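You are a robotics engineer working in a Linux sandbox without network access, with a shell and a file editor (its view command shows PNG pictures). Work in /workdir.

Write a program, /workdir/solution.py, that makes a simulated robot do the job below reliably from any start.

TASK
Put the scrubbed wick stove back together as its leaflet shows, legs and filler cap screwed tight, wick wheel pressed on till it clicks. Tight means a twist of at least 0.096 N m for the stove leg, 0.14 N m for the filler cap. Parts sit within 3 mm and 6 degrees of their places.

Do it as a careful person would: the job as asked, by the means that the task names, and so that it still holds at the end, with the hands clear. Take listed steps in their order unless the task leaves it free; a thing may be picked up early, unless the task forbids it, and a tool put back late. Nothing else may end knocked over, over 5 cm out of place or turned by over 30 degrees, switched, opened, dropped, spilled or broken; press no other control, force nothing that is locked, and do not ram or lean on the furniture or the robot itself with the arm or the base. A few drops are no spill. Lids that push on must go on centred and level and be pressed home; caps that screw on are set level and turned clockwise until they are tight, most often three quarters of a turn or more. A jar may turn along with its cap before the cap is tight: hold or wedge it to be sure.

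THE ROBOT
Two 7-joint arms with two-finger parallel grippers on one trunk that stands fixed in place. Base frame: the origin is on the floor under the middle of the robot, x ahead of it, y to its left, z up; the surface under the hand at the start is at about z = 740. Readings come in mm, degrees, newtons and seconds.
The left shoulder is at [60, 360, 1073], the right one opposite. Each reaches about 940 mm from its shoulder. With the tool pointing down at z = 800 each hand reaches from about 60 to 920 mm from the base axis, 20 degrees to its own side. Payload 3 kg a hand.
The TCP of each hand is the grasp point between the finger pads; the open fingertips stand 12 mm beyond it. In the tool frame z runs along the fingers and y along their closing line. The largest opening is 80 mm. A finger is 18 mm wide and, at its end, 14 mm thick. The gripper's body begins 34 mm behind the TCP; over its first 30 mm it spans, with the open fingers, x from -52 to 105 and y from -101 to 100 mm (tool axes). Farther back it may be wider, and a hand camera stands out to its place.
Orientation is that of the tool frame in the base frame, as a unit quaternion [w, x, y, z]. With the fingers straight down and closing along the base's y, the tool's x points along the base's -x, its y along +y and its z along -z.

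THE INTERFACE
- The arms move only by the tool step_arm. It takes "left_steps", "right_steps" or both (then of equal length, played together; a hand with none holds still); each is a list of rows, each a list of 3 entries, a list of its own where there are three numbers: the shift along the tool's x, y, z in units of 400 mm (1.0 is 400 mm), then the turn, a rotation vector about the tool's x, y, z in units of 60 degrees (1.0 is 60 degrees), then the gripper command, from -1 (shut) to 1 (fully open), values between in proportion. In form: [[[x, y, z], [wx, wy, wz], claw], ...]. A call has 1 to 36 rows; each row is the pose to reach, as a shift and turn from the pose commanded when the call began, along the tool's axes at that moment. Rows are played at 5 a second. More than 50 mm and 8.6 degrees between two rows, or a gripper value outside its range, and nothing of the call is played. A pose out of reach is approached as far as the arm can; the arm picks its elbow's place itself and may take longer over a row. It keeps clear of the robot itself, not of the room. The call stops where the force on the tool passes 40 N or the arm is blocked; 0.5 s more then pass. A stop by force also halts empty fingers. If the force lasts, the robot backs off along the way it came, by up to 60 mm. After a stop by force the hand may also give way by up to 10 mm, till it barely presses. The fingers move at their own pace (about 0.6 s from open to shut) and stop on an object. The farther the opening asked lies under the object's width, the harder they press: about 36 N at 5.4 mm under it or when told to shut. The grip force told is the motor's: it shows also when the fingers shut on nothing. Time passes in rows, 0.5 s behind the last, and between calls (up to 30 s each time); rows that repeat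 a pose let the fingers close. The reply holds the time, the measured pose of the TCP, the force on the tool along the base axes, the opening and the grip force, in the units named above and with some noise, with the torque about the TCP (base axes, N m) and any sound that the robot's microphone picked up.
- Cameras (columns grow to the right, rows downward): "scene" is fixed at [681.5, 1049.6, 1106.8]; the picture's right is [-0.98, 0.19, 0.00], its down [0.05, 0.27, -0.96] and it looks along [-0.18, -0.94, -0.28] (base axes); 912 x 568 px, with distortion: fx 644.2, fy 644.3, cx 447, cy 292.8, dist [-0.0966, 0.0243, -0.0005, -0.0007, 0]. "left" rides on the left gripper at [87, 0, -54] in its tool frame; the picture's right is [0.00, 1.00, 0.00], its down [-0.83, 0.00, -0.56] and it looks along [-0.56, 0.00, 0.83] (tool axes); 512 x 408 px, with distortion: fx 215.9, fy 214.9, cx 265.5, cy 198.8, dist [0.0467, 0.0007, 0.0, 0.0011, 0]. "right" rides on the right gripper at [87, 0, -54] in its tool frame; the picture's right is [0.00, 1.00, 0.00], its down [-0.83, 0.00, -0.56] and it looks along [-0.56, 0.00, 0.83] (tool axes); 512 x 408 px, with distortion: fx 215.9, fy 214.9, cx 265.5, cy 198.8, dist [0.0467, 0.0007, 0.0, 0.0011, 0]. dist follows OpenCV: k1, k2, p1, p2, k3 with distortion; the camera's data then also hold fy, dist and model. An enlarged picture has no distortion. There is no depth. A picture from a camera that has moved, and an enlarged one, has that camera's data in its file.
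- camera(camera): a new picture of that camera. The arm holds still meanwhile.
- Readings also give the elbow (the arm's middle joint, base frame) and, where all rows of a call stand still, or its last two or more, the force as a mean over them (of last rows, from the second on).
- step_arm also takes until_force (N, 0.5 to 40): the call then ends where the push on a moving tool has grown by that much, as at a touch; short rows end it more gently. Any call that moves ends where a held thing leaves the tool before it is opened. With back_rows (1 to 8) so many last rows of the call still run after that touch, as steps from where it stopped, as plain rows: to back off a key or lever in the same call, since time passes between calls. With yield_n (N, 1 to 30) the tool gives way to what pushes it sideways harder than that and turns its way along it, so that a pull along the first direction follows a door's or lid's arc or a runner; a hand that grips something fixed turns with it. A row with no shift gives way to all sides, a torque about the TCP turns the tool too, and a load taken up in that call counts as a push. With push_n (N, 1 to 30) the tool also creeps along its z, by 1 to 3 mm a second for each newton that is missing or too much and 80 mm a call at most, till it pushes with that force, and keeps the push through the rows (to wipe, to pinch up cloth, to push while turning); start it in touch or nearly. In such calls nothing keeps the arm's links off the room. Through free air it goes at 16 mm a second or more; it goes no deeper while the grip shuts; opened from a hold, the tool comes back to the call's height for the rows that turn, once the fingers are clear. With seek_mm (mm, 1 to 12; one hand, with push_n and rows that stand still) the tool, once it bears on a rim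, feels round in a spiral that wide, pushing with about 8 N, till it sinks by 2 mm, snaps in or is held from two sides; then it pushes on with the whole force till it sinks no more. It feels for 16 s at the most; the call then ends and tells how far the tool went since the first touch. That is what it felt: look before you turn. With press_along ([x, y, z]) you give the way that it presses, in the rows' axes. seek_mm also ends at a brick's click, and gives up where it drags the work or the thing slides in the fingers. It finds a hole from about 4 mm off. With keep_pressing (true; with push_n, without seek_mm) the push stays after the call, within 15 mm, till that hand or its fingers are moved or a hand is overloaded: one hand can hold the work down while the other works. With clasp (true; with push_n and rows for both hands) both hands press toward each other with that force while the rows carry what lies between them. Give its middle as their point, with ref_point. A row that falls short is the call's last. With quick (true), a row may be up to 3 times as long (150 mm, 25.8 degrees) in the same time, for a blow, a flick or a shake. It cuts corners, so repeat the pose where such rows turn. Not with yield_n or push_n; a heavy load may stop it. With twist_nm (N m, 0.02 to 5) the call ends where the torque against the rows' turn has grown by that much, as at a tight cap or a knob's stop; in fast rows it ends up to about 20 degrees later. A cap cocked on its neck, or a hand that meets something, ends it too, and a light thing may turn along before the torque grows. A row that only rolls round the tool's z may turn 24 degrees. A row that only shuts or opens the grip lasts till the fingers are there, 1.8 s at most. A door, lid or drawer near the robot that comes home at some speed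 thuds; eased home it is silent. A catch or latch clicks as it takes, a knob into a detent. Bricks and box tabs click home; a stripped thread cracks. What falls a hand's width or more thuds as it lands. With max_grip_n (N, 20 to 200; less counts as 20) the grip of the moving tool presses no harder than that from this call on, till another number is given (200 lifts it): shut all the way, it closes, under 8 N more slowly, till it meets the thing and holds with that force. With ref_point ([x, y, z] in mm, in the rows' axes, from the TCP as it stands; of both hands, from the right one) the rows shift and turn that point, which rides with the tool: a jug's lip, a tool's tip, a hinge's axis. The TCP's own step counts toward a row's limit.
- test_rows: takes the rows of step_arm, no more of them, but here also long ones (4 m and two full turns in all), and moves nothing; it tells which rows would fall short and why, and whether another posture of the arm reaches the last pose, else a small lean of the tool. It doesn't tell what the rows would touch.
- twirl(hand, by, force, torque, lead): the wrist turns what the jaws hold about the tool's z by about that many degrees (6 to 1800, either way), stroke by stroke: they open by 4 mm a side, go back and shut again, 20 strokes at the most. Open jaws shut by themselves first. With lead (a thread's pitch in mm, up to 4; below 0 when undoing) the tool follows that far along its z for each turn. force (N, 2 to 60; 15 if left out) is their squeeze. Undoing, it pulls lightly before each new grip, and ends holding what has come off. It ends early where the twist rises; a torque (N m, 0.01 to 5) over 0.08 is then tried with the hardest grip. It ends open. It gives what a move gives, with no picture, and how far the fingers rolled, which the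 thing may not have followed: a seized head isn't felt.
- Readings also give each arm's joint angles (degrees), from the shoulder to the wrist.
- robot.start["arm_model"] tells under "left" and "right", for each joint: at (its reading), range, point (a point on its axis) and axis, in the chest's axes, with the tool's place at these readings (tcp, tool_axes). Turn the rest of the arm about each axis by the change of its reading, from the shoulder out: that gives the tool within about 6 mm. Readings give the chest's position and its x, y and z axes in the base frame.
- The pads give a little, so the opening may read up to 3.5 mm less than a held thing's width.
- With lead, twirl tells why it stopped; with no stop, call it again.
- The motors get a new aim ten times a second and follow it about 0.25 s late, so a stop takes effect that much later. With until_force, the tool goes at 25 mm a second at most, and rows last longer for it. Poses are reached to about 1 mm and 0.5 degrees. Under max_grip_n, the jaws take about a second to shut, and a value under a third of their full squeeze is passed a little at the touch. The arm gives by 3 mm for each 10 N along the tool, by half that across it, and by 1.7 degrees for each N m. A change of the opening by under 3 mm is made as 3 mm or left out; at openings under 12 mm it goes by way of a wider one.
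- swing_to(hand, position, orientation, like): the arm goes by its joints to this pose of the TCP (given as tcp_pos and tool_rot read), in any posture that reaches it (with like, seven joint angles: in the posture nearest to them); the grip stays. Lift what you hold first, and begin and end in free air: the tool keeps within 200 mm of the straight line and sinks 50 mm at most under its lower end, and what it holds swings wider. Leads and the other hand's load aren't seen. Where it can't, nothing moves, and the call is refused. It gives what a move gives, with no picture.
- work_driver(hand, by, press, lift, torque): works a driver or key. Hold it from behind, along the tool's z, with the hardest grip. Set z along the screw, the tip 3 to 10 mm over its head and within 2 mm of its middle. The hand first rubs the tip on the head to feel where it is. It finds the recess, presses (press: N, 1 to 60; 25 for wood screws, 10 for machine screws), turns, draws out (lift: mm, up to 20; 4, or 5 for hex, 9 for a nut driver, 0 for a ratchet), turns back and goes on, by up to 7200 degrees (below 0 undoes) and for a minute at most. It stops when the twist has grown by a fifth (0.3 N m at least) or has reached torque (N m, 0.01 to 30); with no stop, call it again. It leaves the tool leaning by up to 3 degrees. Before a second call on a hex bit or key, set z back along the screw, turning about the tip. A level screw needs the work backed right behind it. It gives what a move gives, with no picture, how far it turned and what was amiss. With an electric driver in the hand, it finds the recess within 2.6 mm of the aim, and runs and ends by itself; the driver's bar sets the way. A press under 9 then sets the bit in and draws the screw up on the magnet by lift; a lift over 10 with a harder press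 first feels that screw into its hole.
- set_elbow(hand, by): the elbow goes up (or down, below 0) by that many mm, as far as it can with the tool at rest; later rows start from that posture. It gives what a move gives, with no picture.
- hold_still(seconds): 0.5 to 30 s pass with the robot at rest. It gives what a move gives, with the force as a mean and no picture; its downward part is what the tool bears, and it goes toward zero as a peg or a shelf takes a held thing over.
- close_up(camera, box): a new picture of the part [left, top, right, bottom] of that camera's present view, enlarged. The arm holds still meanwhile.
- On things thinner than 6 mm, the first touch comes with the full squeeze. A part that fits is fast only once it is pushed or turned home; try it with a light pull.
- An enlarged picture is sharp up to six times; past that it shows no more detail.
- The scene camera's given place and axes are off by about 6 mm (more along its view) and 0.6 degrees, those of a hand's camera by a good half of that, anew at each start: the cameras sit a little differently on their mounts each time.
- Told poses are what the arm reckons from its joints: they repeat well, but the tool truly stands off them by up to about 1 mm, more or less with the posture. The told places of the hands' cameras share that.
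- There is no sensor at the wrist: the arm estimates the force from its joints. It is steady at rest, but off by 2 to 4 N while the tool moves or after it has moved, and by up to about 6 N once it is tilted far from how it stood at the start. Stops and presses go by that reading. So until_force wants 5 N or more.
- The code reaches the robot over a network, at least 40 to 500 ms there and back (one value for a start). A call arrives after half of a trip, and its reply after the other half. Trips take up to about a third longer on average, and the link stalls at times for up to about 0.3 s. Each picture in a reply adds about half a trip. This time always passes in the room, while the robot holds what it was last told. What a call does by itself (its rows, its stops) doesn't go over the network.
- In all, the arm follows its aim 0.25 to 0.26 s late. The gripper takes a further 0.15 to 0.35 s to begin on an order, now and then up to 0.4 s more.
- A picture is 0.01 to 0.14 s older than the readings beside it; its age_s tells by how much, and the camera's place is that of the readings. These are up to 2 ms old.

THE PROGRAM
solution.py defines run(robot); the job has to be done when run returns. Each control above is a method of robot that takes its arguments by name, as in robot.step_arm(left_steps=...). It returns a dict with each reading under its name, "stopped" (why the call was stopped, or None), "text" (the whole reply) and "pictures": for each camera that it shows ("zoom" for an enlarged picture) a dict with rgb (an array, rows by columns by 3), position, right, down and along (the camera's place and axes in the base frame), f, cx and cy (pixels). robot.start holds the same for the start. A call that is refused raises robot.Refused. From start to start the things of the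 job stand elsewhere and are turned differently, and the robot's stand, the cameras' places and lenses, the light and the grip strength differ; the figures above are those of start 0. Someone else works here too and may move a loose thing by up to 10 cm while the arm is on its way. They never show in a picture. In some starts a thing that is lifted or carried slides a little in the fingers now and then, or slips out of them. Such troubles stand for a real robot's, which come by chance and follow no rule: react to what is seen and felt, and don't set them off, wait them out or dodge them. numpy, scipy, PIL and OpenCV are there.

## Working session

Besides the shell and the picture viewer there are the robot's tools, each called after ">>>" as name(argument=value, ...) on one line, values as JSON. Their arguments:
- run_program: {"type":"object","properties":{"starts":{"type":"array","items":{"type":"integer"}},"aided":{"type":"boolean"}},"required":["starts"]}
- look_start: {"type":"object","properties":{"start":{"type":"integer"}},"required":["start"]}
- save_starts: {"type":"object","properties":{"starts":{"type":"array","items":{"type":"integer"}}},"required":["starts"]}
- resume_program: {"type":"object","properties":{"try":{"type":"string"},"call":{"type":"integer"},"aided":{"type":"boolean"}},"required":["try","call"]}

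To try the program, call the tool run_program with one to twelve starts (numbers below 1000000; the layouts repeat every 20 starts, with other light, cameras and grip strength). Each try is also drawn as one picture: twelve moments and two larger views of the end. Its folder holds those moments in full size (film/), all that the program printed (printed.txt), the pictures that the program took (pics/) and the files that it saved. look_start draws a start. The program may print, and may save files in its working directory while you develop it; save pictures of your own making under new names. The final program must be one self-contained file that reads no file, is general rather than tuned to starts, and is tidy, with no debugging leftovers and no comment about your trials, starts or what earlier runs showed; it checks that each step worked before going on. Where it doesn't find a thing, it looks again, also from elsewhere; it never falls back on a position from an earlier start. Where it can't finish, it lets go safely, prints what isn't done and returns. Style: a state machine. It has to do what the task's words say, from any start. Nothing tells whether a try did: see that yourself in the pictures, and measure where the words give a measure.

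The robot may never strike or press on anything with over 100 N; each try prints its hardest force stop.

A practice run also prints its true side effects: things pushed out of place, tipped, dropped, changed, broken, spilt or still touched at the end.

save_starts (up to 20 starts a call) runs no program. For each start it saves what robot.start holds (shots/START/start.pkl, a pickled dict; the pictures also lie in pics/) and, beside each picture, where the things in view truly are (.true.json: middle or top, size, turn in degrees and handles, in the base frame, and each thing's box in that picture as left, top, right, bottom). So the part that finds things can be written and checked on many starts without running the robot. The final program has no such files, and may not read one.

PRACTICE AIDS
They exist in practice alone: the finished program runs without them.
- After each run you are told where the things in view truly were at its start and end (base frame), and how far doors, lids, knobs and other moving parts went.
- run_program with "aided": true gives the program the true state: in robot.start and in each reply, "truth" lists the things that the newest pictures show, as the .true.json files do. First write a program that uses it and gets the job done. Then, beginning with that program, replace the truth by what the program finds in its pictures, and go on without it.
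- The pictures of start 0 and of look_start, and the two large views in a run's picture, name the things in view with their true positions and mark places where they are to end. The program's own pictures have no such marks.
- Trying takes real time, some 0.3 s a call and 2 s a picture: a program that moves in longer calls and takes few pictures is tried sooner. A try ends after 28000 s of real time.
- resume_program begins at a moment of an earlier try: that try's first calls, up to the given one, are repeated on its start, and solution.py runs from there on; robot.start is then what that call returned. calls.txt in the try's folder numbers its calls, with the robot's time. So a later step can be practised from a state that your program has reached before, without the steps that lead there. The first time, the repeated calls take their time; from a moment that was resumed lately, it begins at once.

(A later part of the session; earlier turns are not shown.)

```bash
cd /workdir && cat src/60_job.py
```

```text
# -------------------------------------------------------------------------------- state machine


class State(Enum):
    CALIBRATE = auto()
    SURVEY = auto()
    CHOOSE = auto()
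    LOCATE = auto()
    PLAN = auto()
    PICK = auto()
    CARRY = auto()
    SEAT = auto()
    FASTEN = auto()
    RELEASE = auto()
    VERIFY = auto()
    RECOVER = auto()
    FINISH = auto()
    DONE = auto()


FIRST_LOOKS = [(540, 30), (460, -120), (460, 200), (640, 0)]                    # in the base frame
CALIBRATION_VIEWS = [(0, 30, 310), (-70, 5, 280), (-110, 0, 200), (0, -15, 290), (60, 0, 200), (50, 15, 270)]
SURVEY_STATIONS = [(-80, 70), (-60, 240), (-80, 410), (-50, 530), (60, 380), (60, 190), (60, 10)]  # from the tank
SURVEY_SHIFTS = [(0, 0), (-35, -70), (45, -40), (-20, 30)]
PARKING_HEIGHT = 1280
CEILING = 1170          # at which the hand and its load clear everything but the wall
FLOOR = 185             # above the mat, where the hand clears even a part that it doesn't know of
SEEN = 0.5              # the share of its edges that must show for a part to be where it is thought
MOST_TROUBLES = 8       # for one part


class Assembly:
    """The state machine: each state is a method that returns the next one."""

    def __init__(self, robot):
        self.robot = robot
        self.arms = [Arm(robot, "left"), Arm(robot, "right")]
        self.todo = [replace(step, spots=list(step.spots)) for step in LEAFLET]
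        self.tank = self.bench = self.site = self.thing = self.move = None
        self.views = []
        self.holding = False
        self.surveys = self.troubles = self.attempts = 0

    def run(self, state=State.CALIBRATE):
        while state is not State.DONE:
            try:
                state = getattr(self, state.name.lower())()
            except (Trouble, self.robot.Refused) as trouble:
                print(f"{state.name.lower()}: {trouble}")
                self.troubles += 1
                state = State.RECOVER if self.troubles < MOST_TROUBLES + 3 else State.FINISH

    @property
    def step(self):
        return self.todo[0]

    # ----- moving about

    def park(self, arm):
        middle = 0 if self.tank is None else self.tank[1, 3]
        goal = hand_pose((450, middle + arm.sign * 420, PARKING_HEIGHT))
        if np.linalg.norm(goal - arm.tool) > 10:
            self.travel(arm, goal)
            arm.unwind()

    def use(self, arm):
        """Makes an arm the working one; the other gets out of its way."""
        self.park(self.arms[arm is self.arms[0]])
        self.arm = arm

    def way(self, arm, start, goal, load=np.zeros((0, 3))):
        """The two poses, over start and over goal, between which the hand and its load cross the bench."""
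        level = TABLE_HEIGHT + 320
        if self.site:
            points = np.vstack([HAND_BODY[::4], finger_points(80)[::8], load[::len(load) // 300 + 1]])
            rows = [placed(T, (*T[:2, 3], 0)) for T in [start] + arm.route([goal], start=start)]
            lowest = min(apply(T, points)[:, 2].min() for T in rows)
            level = np.clip(self.site.rise(points, rows) + 25, self.bench.level + FLOOR - 15 - lowest, CEILING)
        return [raised(T, max(level - T[2, 3], 0)) for T in (start, goal)]

    def travel(self, arm, goal, load=np.zeros((0, 3))):
        """Up, across, and slowly down."""
        up, over = self.way(arm, arm.tool, goal, load)
        arm.go(up, over, pace=30.0 if len(load) else 40.0)
        arm.lift_elbow()
        if over[2, 3] > goal[2, 3] + 0.5:
            arm.creep(goal)

    def inspect(self, margin):
        """Two close views of the thing from different sides."""
        views, hull = [], apply(self.thing.pose, self.thing.shape.hull)
        for goal in self.site.viewpoints(self.arm, self.bench.level + FLOOR):
            self.travel(self.arm, goal)
            views.append(self.arm.look(hull, margin))
        return views

    def places(self, step):
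        """The places of a step that are still free."""
        return [self.bench.tank.pose @ pose((*spot, step.height), EZ * step.yaw) for spot in step.spots]

    def nearest_place(self, T):
        return min(enumerate(self.places(self.step)), key=lambda entry: np.linalg.norm((entry[1] - T)[:2, 3]))

    def cut_off(self, thing):
        """Whether the stove will have grown into the way of both arms by the time that a part is due."""
        earlier = list(takewhile(lambda step: step.kind is not thing.kind, self.todo))
        future = copy(self.bench)
        future.things = [other for other in future.things if other.seated or other.kind not in [s.kind for s in earlier]]
        future.things += [Thing(step.kind, T) for step in earlier for T in self.places(step)]
        return not Site(future, thing).within_reach(self.arms)

    # ----- states

    def calibrate(self):
        """Finds the tank, and by it how each camera sits on its hand."""
        for arm in self.arms:
            self.use(arm)
            if arm.calibrated:
                continue
            centre = self.first_look() if self.tank is None else apply(self.tank, EZ * TANK_TOP)
            views, poses = [], []
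            for yaw, pitch, distance in CALIBRATION_VIEWS:
                goals = [arm.aimed(centre, distance, k * yaw * arm.sign, k * pitch) for k in (1, 0.8, 0.6, 0.4, 0)]
                arm.go(next((goal for goal, short in zip(goals, arm.chain.solve(goals)[1])
                             if short < 1 and arm.can_follow([goal])), goals[-1]))
                views.append(arm.look(centre + EZ * 10, 105))
                starts = poses[-1:] or [pose(centre - EZ * TANK_TOP, EZ * turn) for turn in range(0, 60, 8)]
                T, _ = max((slide(views[-1], TANK.shape, T, 24) for T in starts), key=lambda hit: hit[1])
                poses.append(fit(views[-1:], TANK.shape, T, (5, 5, 6, 0.4, 0.4, 4), 3))
                centre = apply(poses[-1], EZ * TANK_TOP)
            mount, tank = calibrate_mount(views, poses)
            if support(views, TANK.shape, tank) < 0.8:
                self.tank = None
                raise Trouble("the views of the tank don't agree")
            arm.mount, arm.calibrated, self.tank = mount, True, tank
        return State.SURVEY

    def first_look(self):
        for x, y in FIRST_LOOKS:
            self.travel(self.arm, self.arm.drawn_in(hand_pose((x, y, 1200), 0, 12)))
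            centre = rough_tank(self.arm.overview(), TABLE_HEIGHT + MAT_THICKNESS + TANK_TOP)
            if centre is not None:
                return centre
        raise Trouble("the tank is not to be seen")

    def survey(self):
        """Finds every loose thing; where some are missing or in doubt, it adds views from elsewhere."""
        views = []
        for _ in range(2):
            views += self.overviews(SURVEY_SHIFTS[self.surveys % len(SURVEY_SHIFTS)])
            self.surveys += 1
            bench = self.bench = self.bench or Bench(self.tank, views)
            bench.things = [thing for thing in bench.things if thing.seated]
            bench.track_stove(views, [], 110)
            certain = True
            for kind, count in STOCK.items():
                count -= sum(thing.kind is kind for thing in bench.things)
                spots = bench.spots(np.clip(kind.shape.radius / 6, 2.5, 4.5))
                found = search(views, kind, bench, bench.things, spots, count)[:count] if count else []
                bench.things += [thing for thing in found if thing.likeness > 0.35]
                certain &= kind is SOCKET or sum(thing.likeness > 0.56 for thing in found) == count
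            self.site = Site(bench)
            if certain:
                break
        return State.CHOOSE

    def overviews(self, shift):
        views = []
        for arm in sorted(self.arms, key=lambda arm: arm is not self.arm):
            self.use(arm)
            arm.aim_jaws(80)
            own = []
            for x, y in np.add(SURVEY_STATIONS, shift):
                level = hand_pose((0, 0, 0), 0, 8)
                eye = self.tank[:3, 3] + (x, np.maximum(arm.sign * y, -480), 400)
                self.travel(arm, arm.drawn_in(placed(level, eye - (level @ arm.mount)[:3, 3])))
                own.append(arm.overview())
            arm.white = white_of(own)
            for view in own:
                view.white = arm.white
            views += own
        return views

    def choose(self):
        """Takes the next part; those that lie go first, as a leaning hand needs room on the stove.

        Before the tall legs go on, parts that they would cut off are fetched nearer.
        """
        if not self.todo:
            return State.FINISH
        loose = [thing for thing in self.bench.things if thing.kind is self.step.kind and not thing.seated]
        if self.step.kind is LEG and len(self.step.spots) == len(STUDS):
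            later = [thing for thing in self.bench.things if thing.kind in [step.kind for step in self.todo[1:]]]
            loose = [thing for thing in later if thing.tries < 2 and self.cut_off(thing)] or loose
        if not loose:
            raise Trouble(f"no {self.step.kind.name} is to be seen")
        self.thing = min(loose, key=lambda thing: (thing.tries, thing.likeness < 0.56, thing.tilt < 45, thing.middle[1]))
        self.thing.tries += 1
        self.use(self.arms[int(self.thing.middle[1] < self.bench.tank.pose[1, 3] - 30)])
        return State.LOCATE

    def locate(self):
        """Measures where the part is now."""
        thing, others = self.thing, self.bench.others(self.thing)
        self.site = Site(self.bench, thing)
        self.arm.aim_jaws(80)
        self.views = self.inspect(25)
        masks = [view.unclaimed(thing.kind.tint, others) for view in self.views]
        found = [settle(self.views, masks, thing.kind, thing.pose, others)]
        if found[0].likeness < SURE or thing.tilt > 5:
            spots = grid_over(thing.middle - 24, thing.middle + 24, 2)
            found += search(self.views, thing.kind, self.bench, others, spots, 1)
        best = max(found, key=lambda seen: seen.likeness)
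        if best.likeness < 0.4:
            raise Trouble(f"the {thing.kind.name} is not where it was")
        thing.pose, thing.likeness = best.pose, best.likeness
        thing.pose = self.bench.grounded(self.views, thing)
        return State.PLAN

    def plan(self):
        """Chooses arm, grasp and target: the part's place or, failing that, a rest for a better grasp."""
        step, thing, site = self.step, self.thing, self.site
        arms = sorted(self.arms, key=lambda arm: arm is not self.arm)
        if thing.kind is not step.kind:
            detours = site.plans(arms, site.rests([0]), PITCHES, False) if self.cut_off(thing) else []
            self.move = self.first_in_reach(detours)
            return State.PICK if self.move else State.CHOOSE
        homes = [raised(T @ spin(yaw), step.proud)
                 for T in self.places(step) for yaw in range(0, 360, step.kind.period or 10)]
        pitches = [0] if step.torque else UPRIGHT_PITCHES
        self.move = self.first_in_reach(site.plans(arms, np.array(homes), pitches, True))
        if not self.move or self.move.cost > AWKWARD:
            if any(other.kind is thing.kind and not other.seated and other.tries < min(thing.tries, 2)
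                   for other in self.bench.things):
                return State.CHOOSE
            detours = site.plans(arms, site.rests([0]), PITCHES, False)
            self.move = self.first_in_reach(detours + [self.move] * bool(self.move))
        if not self.move and thing.tilt > 45:
            self.move = self.first_in_reach(site.plans(arms, site.rests([90, -90]), PITCHES, False))
        if not self.move:
            raise Trouble(f"no way to take the {thing.kind.name}")
        return State.PICK

    def first_in_reach(self, plans):
        """The cheapest plan whose whole way the arm can follow."""
        plans = sorted(plans, key=lambda plan: plan.cost)
        for _ in range(14):
            if not plans:
                break
            plan = plans[0]
            self.use(plan.arm)
            there = self.way(plan.arm, plan.arm.tool, plan.grasp)
            onward = self.way(plan.arm, plan.grasp, plan.release, apply(plan.held, self.thing.shape.hull))
            if plan.arm.can_follow([*there, plan.grasp, *onward, plan.release]):
                return plan
            plans = [other for other in plans if not other.resembles(plan)]
        return None

    def pick(self):
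        """Has a last look from just above the part, takes it and lifts it."""
        self.use(self.move.arm)
        arm, thing, move = self.arm, self.thing, self.move
        shape, others = thing.shape, self.bench.others(thing)
        hull = apply(thing.pose, shape.hull)
        arm.aim_jaws(move.width + GRASP_ROOM)
        self.travel(arm, raised(move.grasp, hull[:, 2].max() + 28 - move.grasp[2, 3]))
        view = arm.look(hull, 8)
        seen = fit([view], shape, thing.pose, (1.5, 1.5, 0, 0, 0, 0), 2.5, pose(thing.middle), others)
        if support([view], shape, seen, others, 0.8) < SEEN - 0.1:
            raise Trouble(f"the {thing.kind.name} has moved")
        grasp = seen @ inverse(thing.pose) @ move.grasp
        thing.pose = seen
        arm.creep(placed(grasp, (*grasp[:2, 3], arm.tool[2, 3] - 8)))
        arm.creep(grasp)
        arm.creep(grasp)
        arm.set_jaws(0)
        if not -4 < arm.opening - move.width < 3:
            raise Trouble(f"the jaws shut to {arm.opening:.1f} mm on the {thing.kind.name}")
        move.held = placed(inverse(arm.tool) @ grasp @ move.held, apply(inverse(arm.tool) @ grasp, move.held[:3, 3]))
        move.held[1, 3] = (inverse(grasp) @ seen)[1, 3]
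        if self.in_place():
            if self.step.clicks:
                move.target, arm.sounds = seen, ""
                return State.FASTEN
            if self.step.torque:
                self.unscrew()
        self.holding, self.attempts = True, 0
        if arm.feel(raised(arm.tool, 25), 18):
            raise Trouble(f"the {thing.kind.name} is stuck")
        return State.CARRY

    def in_place(self):
        """Whether the part is on or about one of its places."""
        return np.linalg.norm((self.nearest_place(self.thing.pose)[1] - self.thing.pose)[:3, 3]) < 12

    def unscrew(self):
        for _ in range(3):
            self.arm.twirl(-1440, 2 * self.step.torque, self.step.pitch)
            if self.arm.opening < self.move.width + 3:
                self.arm.set_jaws(0)
                return
        raise Trouble(f"the {self.thing.kind.name} does not come off")

    def load(self):
        return apply(self.move.held, self.thing.shape.surface[::7])

    def hover(self, margin, gap):
        """The tool pose at which the part hangs a gap above all that is within margin of its target."""
        return raised(self.move.release, gap + max(self.site.rise(self.load(), [self.move.release], margin), 0))

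    def carry(self):
        """Brings the part over its target."""
        self.travel(self.arm, self.hover(20, 14), self.load())
        if not self.sight(25) and self.move.homeward:
            raise Trouble("the stove is not where it was")
        return State.SEAT

    def sight(self, reach=0):
        """Measures in one picture how the part sits in the hand and, if it shows, where the stove is."""
        arm, thing, move = self.arm, self.thing, self.move
        shape, tank = thing.shape, self.bench.tank
        around = apply(move.target, circle(0, 0, 10, 45, 8))
        view = arm.look(np.vstack([apply(arm.tool @ move.held, shape.hull), around]), 6)
        held = measure_in_hand(view, thing.kind, move.held)
        if held is None:
            raise Trouble(f"the {thing.kind.name} does not show in the hand")
        move.held, thing.pose = held, view.tool @ held
        before = tank.pose
        shown = move.homeward and self.bench.track_stove([view], [thing], reach)
        move.target = tank.pose @ inverse(before) @ move.target
        return shown

    def seat(self):
        """Lowers the part by feel; where it lands on a rim, the hand feels round for the way in."""
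        arm, move = self.arm, self.move
        self.attempts += 1
        arm.creep(placed(move.release, (*move.release[:2, 3], self.hover(20, 14)[2, 3])))
        arm.creep(self.hover(6, 4))
        self.sight()
        arm.creep(self.hover(6, 3))
        fastened = self.move.homeward and (self.step.torque or self.step.clicks)
        arm.sounds = ""
        arm.feel(raised(move.release, -self.step.proud if fastened else 0), 7, pace=2.5)
        if self.move.homeward and self.height_left() > 2.5:
            arm.seek(4, 8)
        if self.height_left() < 2.5 or not self.move.homeward:
            return State.FASTEN if fastened else State.RELEASE
        if self.attempts >= 3:
            raise Trouble(f"the {self.thing.kind.name} does not go into its place")
        arm.go(raised(arm.tool, self.hover(20, 14)[2, 3] - arm.tool[2, 3]), pace=8)
        return State.CARRY

    def height_left(self):
        return (self.arm.tool @ self.move.held - self.move.target)[2, 3]

    def fasten(self):
        """Presses the part on till it clicks, or screws it on till it is tight."""
        arm, step = self.arm, self.step
        self.holding = False
        if step.torque:
            if not any(arm.twirl(1440, step.torque, step.pitch) for _ in range(3)):
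                raise Trouble(f"the {step.kind.name} does not get tight")
            return State.RELEASE
        if not arm.sounds:
            arm.feel(raised(arm.tool, -20), 30, pace=1.0)
        self.let_go()
        if not arm.sounds:
            top = apply(self.nearest_place(self.move.target)[1], EZ * step.kind.shape.height)
            arm.creep(raised(arm.tool, 30))
            arm.aim_jaws(0)
            arm.go(hand_pose(top + EZ * 30, yaw_of(arm.tool)), pace=10)
            arm.feel(raised(arm.tool, -35), 34, pace=1.5)
        if not arm.sounds:
            raise Trouble(f"the {step.kind.name} did not click")
        return State.RELEASE

    def let_go(self):
        """Opens the jaws as far as there is room."""
        openings = self.move.width + np.array([12, 8, 5])
        self.arm.set_jaws(next((opening for opening in openings
                                if self.site.rise(finger_points(opening), [self.arm.tool], 1) < 0), openings[-1]))
        self.holding = False

    def release(self):
        """Lets go of the part and lifts the hand off."""
        self.thing.pose = self.move.target
        if self.holding:
            self.let_go()
        self.arm.creep(raised(self.arm.tool, 30))
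        return State.VERIFY if self.move.homeward else State.LOCATE

    def verify(self):
        """Looks whether the part sits in its place; one that is off is taken again."""
        thing, step, others = self.thing, self.step, self.bench.others(self.thing)
        shape, period = thing.shape, thing.kind.period
        thing.pose = self.nearest_place(thing.pose)[1]
        self.views = self.inspect(40)
        self.bench.track_stove(self.views, [thing], 25)
        for view in self.views:
            self.bench.anchor(view, [thing])
        index, place = self.nearest_place(thing.pose)
        options = []
        for lift, lean, trust in ((0, 0, 1), (0, 3, 0.88), (5, 3, 0.88), (10, 3, 0.88)):
            T = fit(self.views, shape, raised(place, lift), (3, 3, 3, lean, lean, 3 * bool(period)), 3, screens=others)
            options.append((trust * support(self.views, shape, T, others, 0.8), T))
        share, thing.pose = max(options, key=lambda option: option[0])
        if share < SEEN and not (step.torque or step.clicks):
            raise Trouble(f"the {thing.kind.name} does not show in its place")
        off = inverse(place) @ thing.pose
        gap = max(np.linalg.norm(off[:2, 3]), off[2, 3])
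        angle = max(thing.tilt, abs(heading(off[:3, 0])) * bool(period))
        if share >= SEEN and not step.clicks and (gap > min(2.2 + 0.3 * thing.tries, 3) or angle > 5):
            print(f"the {thing.kind.name} is {gap:.1f} mm and {angle:.0f} degrees off")
            thing.tries += 1
            self.troubles += 1
            return State.PLAN if self.troubles < MOST_TROUBLES else State.FINISH
        thing.pose = place @ pose(off[:3, 3] * (0.5, 0.5, 0) * (share >= SEEN))
        thing.seated, self.troubles = True, 0
        self.site = Site(self.bench)
        del step.spots[index]
        if not step.spots:
            del self.todo[0]
        return State.CHOOSE

    def recover(self):
        """Gets the hand clear; a part that it still holds is set down on the mat."""
        arm = self.arm
        if self.holding and arm.opening < max(self.move.width - 4, 0.4 * self.move.width):
            self.holding = False
        if self.holding and self.move.homeward:
            rests = self.site.rests([0])
            cost = self.site.cost(arm, rests @ inverse(self.move.held), arm.opening) if len(rests) else [BARRED]
            if min(cost) < BARRED:
                self.move.target, self.move.homeward = rests[np.argmin(cost)], False
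                return State.CARRY
        self.holding = False
        arm.set_jaws(arm.opening + 6)
        if arm.tool[2, 3] < TABLE_HEIGHT + 300:
            arm.feel(raised(arm.tool, 60), 25)
        if self.troubles >= MOST_TROUBLES:
            return State.FINISH
        return State.SURVEY if all(arm.calibrated for arm in self.arms) else State.CALIBRATE

    def finish(self):
        """Tells what is left undone and takes both hands away."""
        for step in self.todo:
            print(f"not done: {len(step.spots)} x {step.kind.name}")
        for arm in sorted(self.arms, key=lambda arm: arm is not self.arm):
            with suppress(Trouble, self.robot.Refused):
                self.park(arm)
        return State.DONE


def run(robot):
    Assembly(robot).run()
```

```bash
cd /workdir && cat dev/debug.py dev/build.py dev/lib.py dev/tplan.py dev/lg.sh dev/ed.py; ls runs
```

```text
import pickle, time, base64, traceback, zlib
np.set_printoptions(precision=2, suppress=True, linewidth=200)
SKIP = []; LIMIT = 3
ALL = open('all.txt', 'w'); T0 = time.time()
LOG = open('log.txt', 'w'); META = []; SNAPS = []; RESUME = None
KINDS = {k.name: k for k in [TANK, *STOCK]}
def log(*a): print(*a, file=LOG, flush=True)
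class Proxy:
    def __init__(s, robot): s.r, s.n, s.start, s.Refused, s.t = robot, 0, robot.start, robot.Refused, 0
    def __getattr__(s, name):
        def call(**k):
            s.n += 1
            try: r = getattr(s.r, name)(**k)
            except s.Refused as e: log(f'    #{s.n} {name} REFUSED {e}'); raise
            s.t = r.get('t', s.t)
            opts = {a: np.round(b, 2).tolist() if not isinstance(b, str) else b for a, b in k.items() if 'steps' not in a}
            if name not in ('test_rows', 'close_up'):
                side = k.get('hand') or ('left' if 'left_steps' in k else 'right')
                print(s.n, name, side, len(k.get(side + '_steps', [])), opts, 't', s.t, 'real %.0f' % (time.time() - T0), *[r[side + x] for x in ('_tcp_pos', '_contact_force', '_moment', '_gripper_width', '_joint angles')], r['stopped'], file=ALL, flush=True)
            if name == 'test_rows':
                if 'fall short' in r['text']: log(f'    #{s.n} test_rows', r['text'][:150].replace('\n', ' '))
            elif name != 'close_up':
                side = k.get('hand') or ('left' if 'left_steps' in k else 'right')
                extra = ' | '.join(l for l in r['text'].split('\n') if not l.startswith(('left', 'right', 't:', 'chest')))
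                if r['stopped'] or extra.strip() or name != 'step_arm' or 'push_n' in k or k.get('until_force', 12) != 12:
                    log(f"    #{s.n} {name} {opts} p{r[side+'_tcp_pos']} F{r[side+'_contact_force']} w{r[side+'_gripper_width']} {extra.replace('the force on the tool changed by as much as was asked','touch').split('; the commanded')[0][:260]}")
            return r
        return call
def snap(A):
    d = dict(arms=[(a.mount, a.white, a.calibrated, a.claw, a.sounds, a.chain.__dict__, {k: (v if k != 'rgb' else v.shape) for k, v in a.lens.items()}) for a in A.arms], arm=A.arms.index(A.arm),
             todo=[(s.kind.name, list(s.spots)) for s in A.todo], simple={k: getattr(A, k) for k in ('tank', 'holding', 'surveys', 'troubles', 'attempts')})
    if A.bench:
        d['things'] = [(t.kind.name, t.pose, t.likeness, t.seated, t.tries) for t in A.bench.things]
        d['bench'] = (A.bench.level, A.bench.mat); d['thing'] = A.bench.things.index(A.thing) if A.thing in A.bench.things else None
    if A.move: d['move'] = dict(A.move.__dict__, arm=A.arms.index(A.move.arm))
    return pickle.dumps(d)
def restore(robot, blob):
    d = pickle.loads(blob); A = Assembly.__new__(Assembly); A.robot = robot; A.arms = []
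    for side, (mount, white, cal, claw, sounds, chain, lens) in zip(('left', 'right'), d['arms']):
        c = Chain.__new__(Chain); c.__dict__.update(chain); keep = Chain.__init__
        Chain.__init__ = lambda s, *a: s.__dict__.update(chain)
        robot.start.setdefault('pictures', {})[side] = dict(lens, rgb=np.zeros(lens['rgb']))
        a = Arm(robot, side); Chain.__init__ = keep
        a.mount, a.white, a.calibrated, a.claw, a.sounds = mount, white, cal, claw, sounds; A.arms.append(a)
    A.arm = A.arms[d['arm']]; A.__dict__.update(d['simple']); A.bench = A.site = A.thing = A.move = None
    A.todo = [replace(next(s for s in LEAFLET if s.kind.name == n), spots=sp) for n, sp in d['todo']]
    if 'things' in d:
        b = A.bench = Bench.__new__(Bench); b.things = [Thing(KINDS[n], *r) for n, *r in d['things']]; b.tank = b.things[0]
        b.level, b.mat = d['bench']; b.lay_out()
        A.thing = b.things[d['thing']] if d['thing'] is not None else None; A.site = Site(b, A.thing)
    if 'move' in d: A.move = Plan(**dict(d['move'], arm=A.arms[d['move']['arm']]))
    return A
def run(robot):
    P = Proxy(robot); first = State.CALIBRATE
    if RESUME: P.n, first = RESUME[0], State[RESUME[1]]
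    A = restore(P, zlib.decompress(base64.b64decode(RESUME[2]))) if RESUME else Assembly(P)
    A.todo = [s for s in A.todo if s.kind.name not in SKIP]
    shoot = Arm.shoot
    def shoot2(s, box):
        v = shoot(s, box); META.append(dict(call=P.n, state=len(SNAPS) - 1, f=v.focal, cx=v.centre[0], cy=v.centre[1], tool=v.tool, mount=v.mount, opening=v.opening, white=v.white, side=s.side)); return v
    Arm.shoot = shoot2
    G = globals(); mih, ts = measure_in_hand, Bench.track_stove
    def mih2(view, kind, held):
        r = mih(view, kind, held)
        if r is not None: log(f'    #{P.n} in hand: shift', (r - held)[:3, 3], 'turn', turn_of(r @ inverse(held)), 'support %.2f' % support([view], kind.shape, view.tool @ r))
        return r
    def ts2(s, views, screens, *k):
        b = s.tank.pose; r = ts(s, views, screens, *k)
        log('    stove', r, (s.tank.pose - b)[:2, 3], 'yaw %.2f' % heading(s.tank.pose[:3, 0]), 'support %.2f' % support(views, Stove(s.tank, s.things), s.tank.pose, screens, 1.0)); return r
    G['measure_in_hand'], Bench.track_stove = mih2, ts2
    pr = print
    def wrap_state(name):
        f = getattr(A, name)
        def g():
            SNAPS.append((P.n, name.upper(), snap(A))); t0 = time.time()
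            pickle.dump((META, SNAPS), open('meta.pkl', 'wb'))
            log(f'[{len(SNAPS)-1}] #{P.n} t{P.t:.0f} r{time.time()-T0:.0f} {name.upper()}', A.thing.kind.name if A.thing and name not in ('choose', 'survey') else '')
            before = A.thing.pose.copy() if A.thing else None
            if A.troubles > LIMIT and name != 'finish': return State.FINISH
            try: r = f()
            except (Trouble, P.Refused) as e: log('  !!!!', e); raise
            except Exception: log(traceback.format_exc()); raise
            finally: pickle.dump((META, SNAPS), open('meta.pkl', 'wb'))
            th, m = A.thing, A.move
            if name == 'calibrate': log('    tank', A.tank[:3, 3], heading(A.tank[:3, 0]))
            if name == 'survey': log('   ', '; '.join(f'{t.kind.name[-7:]} {t.middle.round().astype(int).tolist()} {t.tilt:.0f} l{t.likeness:.2f}' for t in A.bench.things if not t.seated and t.kind is not SOCKET), f'{time.time()-t0:.0f}s')
            if name == 'locate': log('    at', th.middle, 'by', th.middle - apply(before, th.shape.middle), f'tilt {th.tilt:.1f} like {th.likeness:.2f} {time.time()-t0:.0f}s')
            if name == 'plan' and m: log(f'    {m.arm.side} cost {m.cost:.1f} yaw {yaw_of(m.grasp):.0f}>{yaw_of(m.release):.0f} lean {lean_of(m.grasp):.0f}>{lean_of(m.release):.0f} home {m.homeward} -> {r.name}')
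            if name == 'pick': log('    last look', (th.pose - before)[:3, 3], 'width', A.arm.opening, 'joints', A.arm.joints.round())
            if name in ('seat', 'fasten'): log(f'    left {A.height_left():.1f} side', (A.arm.tool @ m.held - m.target)[:2, 3], 'F', A.arm.force)
            if name == 'verify':
                O = A.bench.others(th); T = fit(A.views, th.shape, th.pose, (3, 3, 3, 0, 0, 0), 3, screens=O)
                rel = inverse(A.bench.tank.pose) @ T; log('    sits', rel[:3, 3], f'tilt {th.tilt:.1f} support {support(A.views, th.shape, T, O, .8):.2f}', r.name)
            return r
        setattr(A, name, g)
    for s in State:
        if s is not State.DONE: wrap_state(s.name.lower())
    t0 = time.time(); A.run(first); log('END', P.t, round(time.time() - t0))
import sys,glob,pickle,base64,zlib
src=''.join(open(f).read() for f in sorted(glob.glob('/workdir/src/*.py')))
if len(sys.argv)>1 and sys.argv[1]=='final': open('/workdir/solution.py','w').write(src); sys.exit()
dbg=open('/workdir/dev/debug.py').read()
import os
if os.environ.get('SKIP'): dbg=dbg.replace('SKIP = []','SKIP = '+repr(os.environ['SKIP'].split(',')))
if os.environ.get('LIMIT'): dbg=dbg.replace('LIMIT = 3','LIMIT = '+os.environ['LIMIT'])
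if len(sys.argv)>2:
    n,name,blob=pickle.load(open(sys.argv[1]+'/meta.pkl','rb'))[1][int(sys.argv[2])]
    dbg=dbg.replace('RESUME = None',f'RESUME = ({n},{name!r},{base64.b64encode(zlib.compress(blob))!r})'); print('resume at call',n,name)
open('/workdir/solution.py','w').write(src+dbg)
import glob,pickle,json,sys,time
from PIL import Image
for f in sorted(glob.glob('/workdir/src/*.py')): exec(compile(open(f).read(),f,'exec'))
np.set_printoptions(precision=2,suppress=True,linewidth=170)
def mkview(d): return View(d,d['tool'],d['mount'],d['opening'],d.get('white',np.ones(3,np.float32)))
def load(s):
    D=pickle.load(open(f'/workdir/dev/sv/{s}.pkl','rb'))
    D={k:[mkview(d) for d in x] if isinstance(x,list) else x for k,x in D.items()}
    for side in('left','right'):
        w=white_of(D['survey'+side])
        for v in D['survey'+side]+D['cal'+side]: v.white=w
    return D
def truth(s): return json.load(open(f'/workdir/shots/{s%20}/pics/000_scene.true.json'))['things']
def grid(ims,cols,out='/tmp/m.png',sc=1):
    ims=[cv2.resize(np.ascontiguousarray(i),None,fx=sc,fy=sc,interpolation=cv2.INTER_AREA if sc<1 else cv2.INTER_CUBIC) for i in ims]
    h=max(i.shape[0] for i in ims); w=max(i.shape[1] for i in ims)
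    W=np.zeros((h*((len(ims)+cols-1)//cols),w*min(cols,len(ims)),3),np.uint8)
    for k,i in enumerate(ims):
        if i.ndim==2: i=np.dstack([i]*3)
        W[(k//cols)*h:(k//cols)*h+i.shape[0],(k%cols)*w:(k%cols)*w+i.shape[1]]=i
    Image.fromarray(W).save(out)
def overlay(v,items,im=None):
    im=v.rgb.copy() if im is None else im
    for shape,T in items:
        for u in v.outline(shape,T)[1]: cv2.circle(im,(int(u[0]*8),int(u[1]*8)),5,(255,0,255),-1,cv2.LINE_AA,3)
    return im
import os
class Run:
    def __init__(s,name):
        s.meta,s.snaps=pickle.load(open(f'/workdir/runs/{name}/meta.pkl','rb'))
        s.files=sorted(glob.glob(f'/workdir/runs/{name}/pics/*zoom.png'),key=lambda f:int(os.path.basename(f).split('_')[0]))
        s.files=s.files[-len(s.meta):] if len(s.files)>=len(s.meta) else s.files
    def views(s,state):
        return [mkview(dict(m,rgb=np.array(Image.open(f).convert('RGB')))) for m,f in zip(s.meta,s.files) if m['state']==state]
    def snap(s,i):
        d=pickle.loads(s.snaps[i][2]); K={k.name:k for k in [TANK,*STOCK]}
        if 'things' in d:
            b=Bench.__new__(Bench); b.things=[Thing(K[n],*r) for n,*r in d['things']]; b.tank=b.things[0]; b.level,b.mat=d['bench']; b.lay_out()
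            d['b']=b; d['th']=b.things[d['thing']] if d['thing'] is not None else None
        return d
exec(open('/workdir/dev/lib.py').read())
import os
class FakeRobot:
    Refused=KeyError
    def __init__(s,n): s.start=pickle.load(open(f'/workdir/shots/{n%20}/start.pkl','rb'))
def bench_of(s):
    if isinstance(s,str):
        R=Run(s); i=[k for k,x in enumerate(R.snaps) if x[1]=='CHOOSE'][0]; return R.snap(i)['b'],int(s.split('start')[1])
    D=load(s); views=D['surveyleft']+D['surveyright']; b=Bench(D['tankright'],views); fn=f'/tmp/all{s}.pkl'
    if not os.path.exists(fn):
        for kind,n in STOCK.items(): b.things+=search(views,kind,b,b.things,b.spots(np.clip(kind.shape.radius/6,2.5,4.5)),n)[:n]
        pickle.dump([(t.kind.name,t.pose,t.likeness) for t in b.things[1:]],open(fn,'wb'))
    else: b.things+=[Thing([k for k in STOCK if k.name==n][0],T,l) for n,T,l in pickle.load(open(fn,'rb'))]
    return b,s
if __name__=='__main__':
  for s in eval(sys.argv[1]):
    b,n=bench_of(s); tank=b.tank.pose; print('==',s,tank[:2,3].round(),(b.mat-tank[:2,3]).round().tolist())
    A=Assembly(FakeRobot(n)); A.bench=b; A.tank=tank
    for a in A.arms: a.can_follow=lambda g:True
    A.use=lambda arm:setattr(A,'arm',arm); st=State.CHOOSE; loops=0
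    while A.todo:
        t0=time.time()
        if st is not State.LOCATE: A.choose(); loops=0
        A.site=Site(b,A.thing); th=A.thing
        try: st=A.plan()
        except Trouble as e: print('  !!',e,th.middle.round(),round(th.tilt)); st=None
        if st is State.CHOOSE: print('  postponed',th.kind.name,th.middle.round(),A.move and round(A.move.cost,1)); continue
        if st:
            m=A.move
            if m.cost>11 or not m.homeward or len(sys.argv)>2:
                print(f'  {th.kind.name:14s} l{th.likeness:.2f} {th.middle.round()} tilt {th.tilt:3.0f} {m.arm.side[0]} cost {m.cost:4.1f} yaw {yaw_of(m.grasp):4.0f}>{yaw_of(m.release):4.0f} lean {lean_of(m.grasp):2.0f}>{lean_of(m.release):2.0f} crowd {A.site.crowding([m.grasp],m.width+10)[0]} {A.site.crowding([m.release],m.width)[0]} {"" if m.homeward else "REST "+str(m.target[:2,3].round())} {time.time()-t0:.1f}s')
            loops+=1
            if not m.homeward and loops<4: th.pose=m.target; st=State.LOCATE; continue
            th.pose=raised(m.target,-A.step.proud); i,_=A.nearest_place(th.pose)
        else: i=0; th.pose=A.places(A.step)[0]
        th.seated=True; del A.step.spots[i]; st=State.CHOOSE
        if not A.step.spots: del A.todo[0]
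#!/bin/bash
# lg.sh run from to
grep -v "^\[.*CHOOSE\|^\[.*RELEASE\|until_force': 18\|^\[.* PLAN" /workdir/runs/$1/log.txt | sed 's/step_arm //; s/until_force/uf/; s/stopped in row/row/; s/ (\(left\|right\) hand)//' | awk -v a=${2:-0} -v b=${3:-999} '/^\[/{n=substr($1,2)+0} n>=a&&n<=b' | cut -c1-${W:-200}
def sub(f,a,b):
    f='/workdir/'+f; s=open(f).read(); assert s.count(a)==1,(f,a,s.count(a)); open(f,'w').write(s.replace(a,b))
002_start1
003_start0
004_start0
005_start0
006_start0
007_start0
007_start5
008_start1
008_start10
008_start2
008_start3
008_start4
008_start6
008_start7
008_start8
008_start9
009_start11
009_start12
009_start13
009_start14
009_start15
009_start16
009_start17
009_start18
009_start19
010_start0
011_start0
012_start0
013_start0
014_start21
014_start23
014_start25
014_start27
014_start28
014_start30
014_start32
014_start35
014_start39
015_start0
015_start4
016_start0
016_start4
017_start0
017_start3
017_start5
017_start8
018_start100
018_start101
018_start103
018_start105
018_start107
018_start108
```

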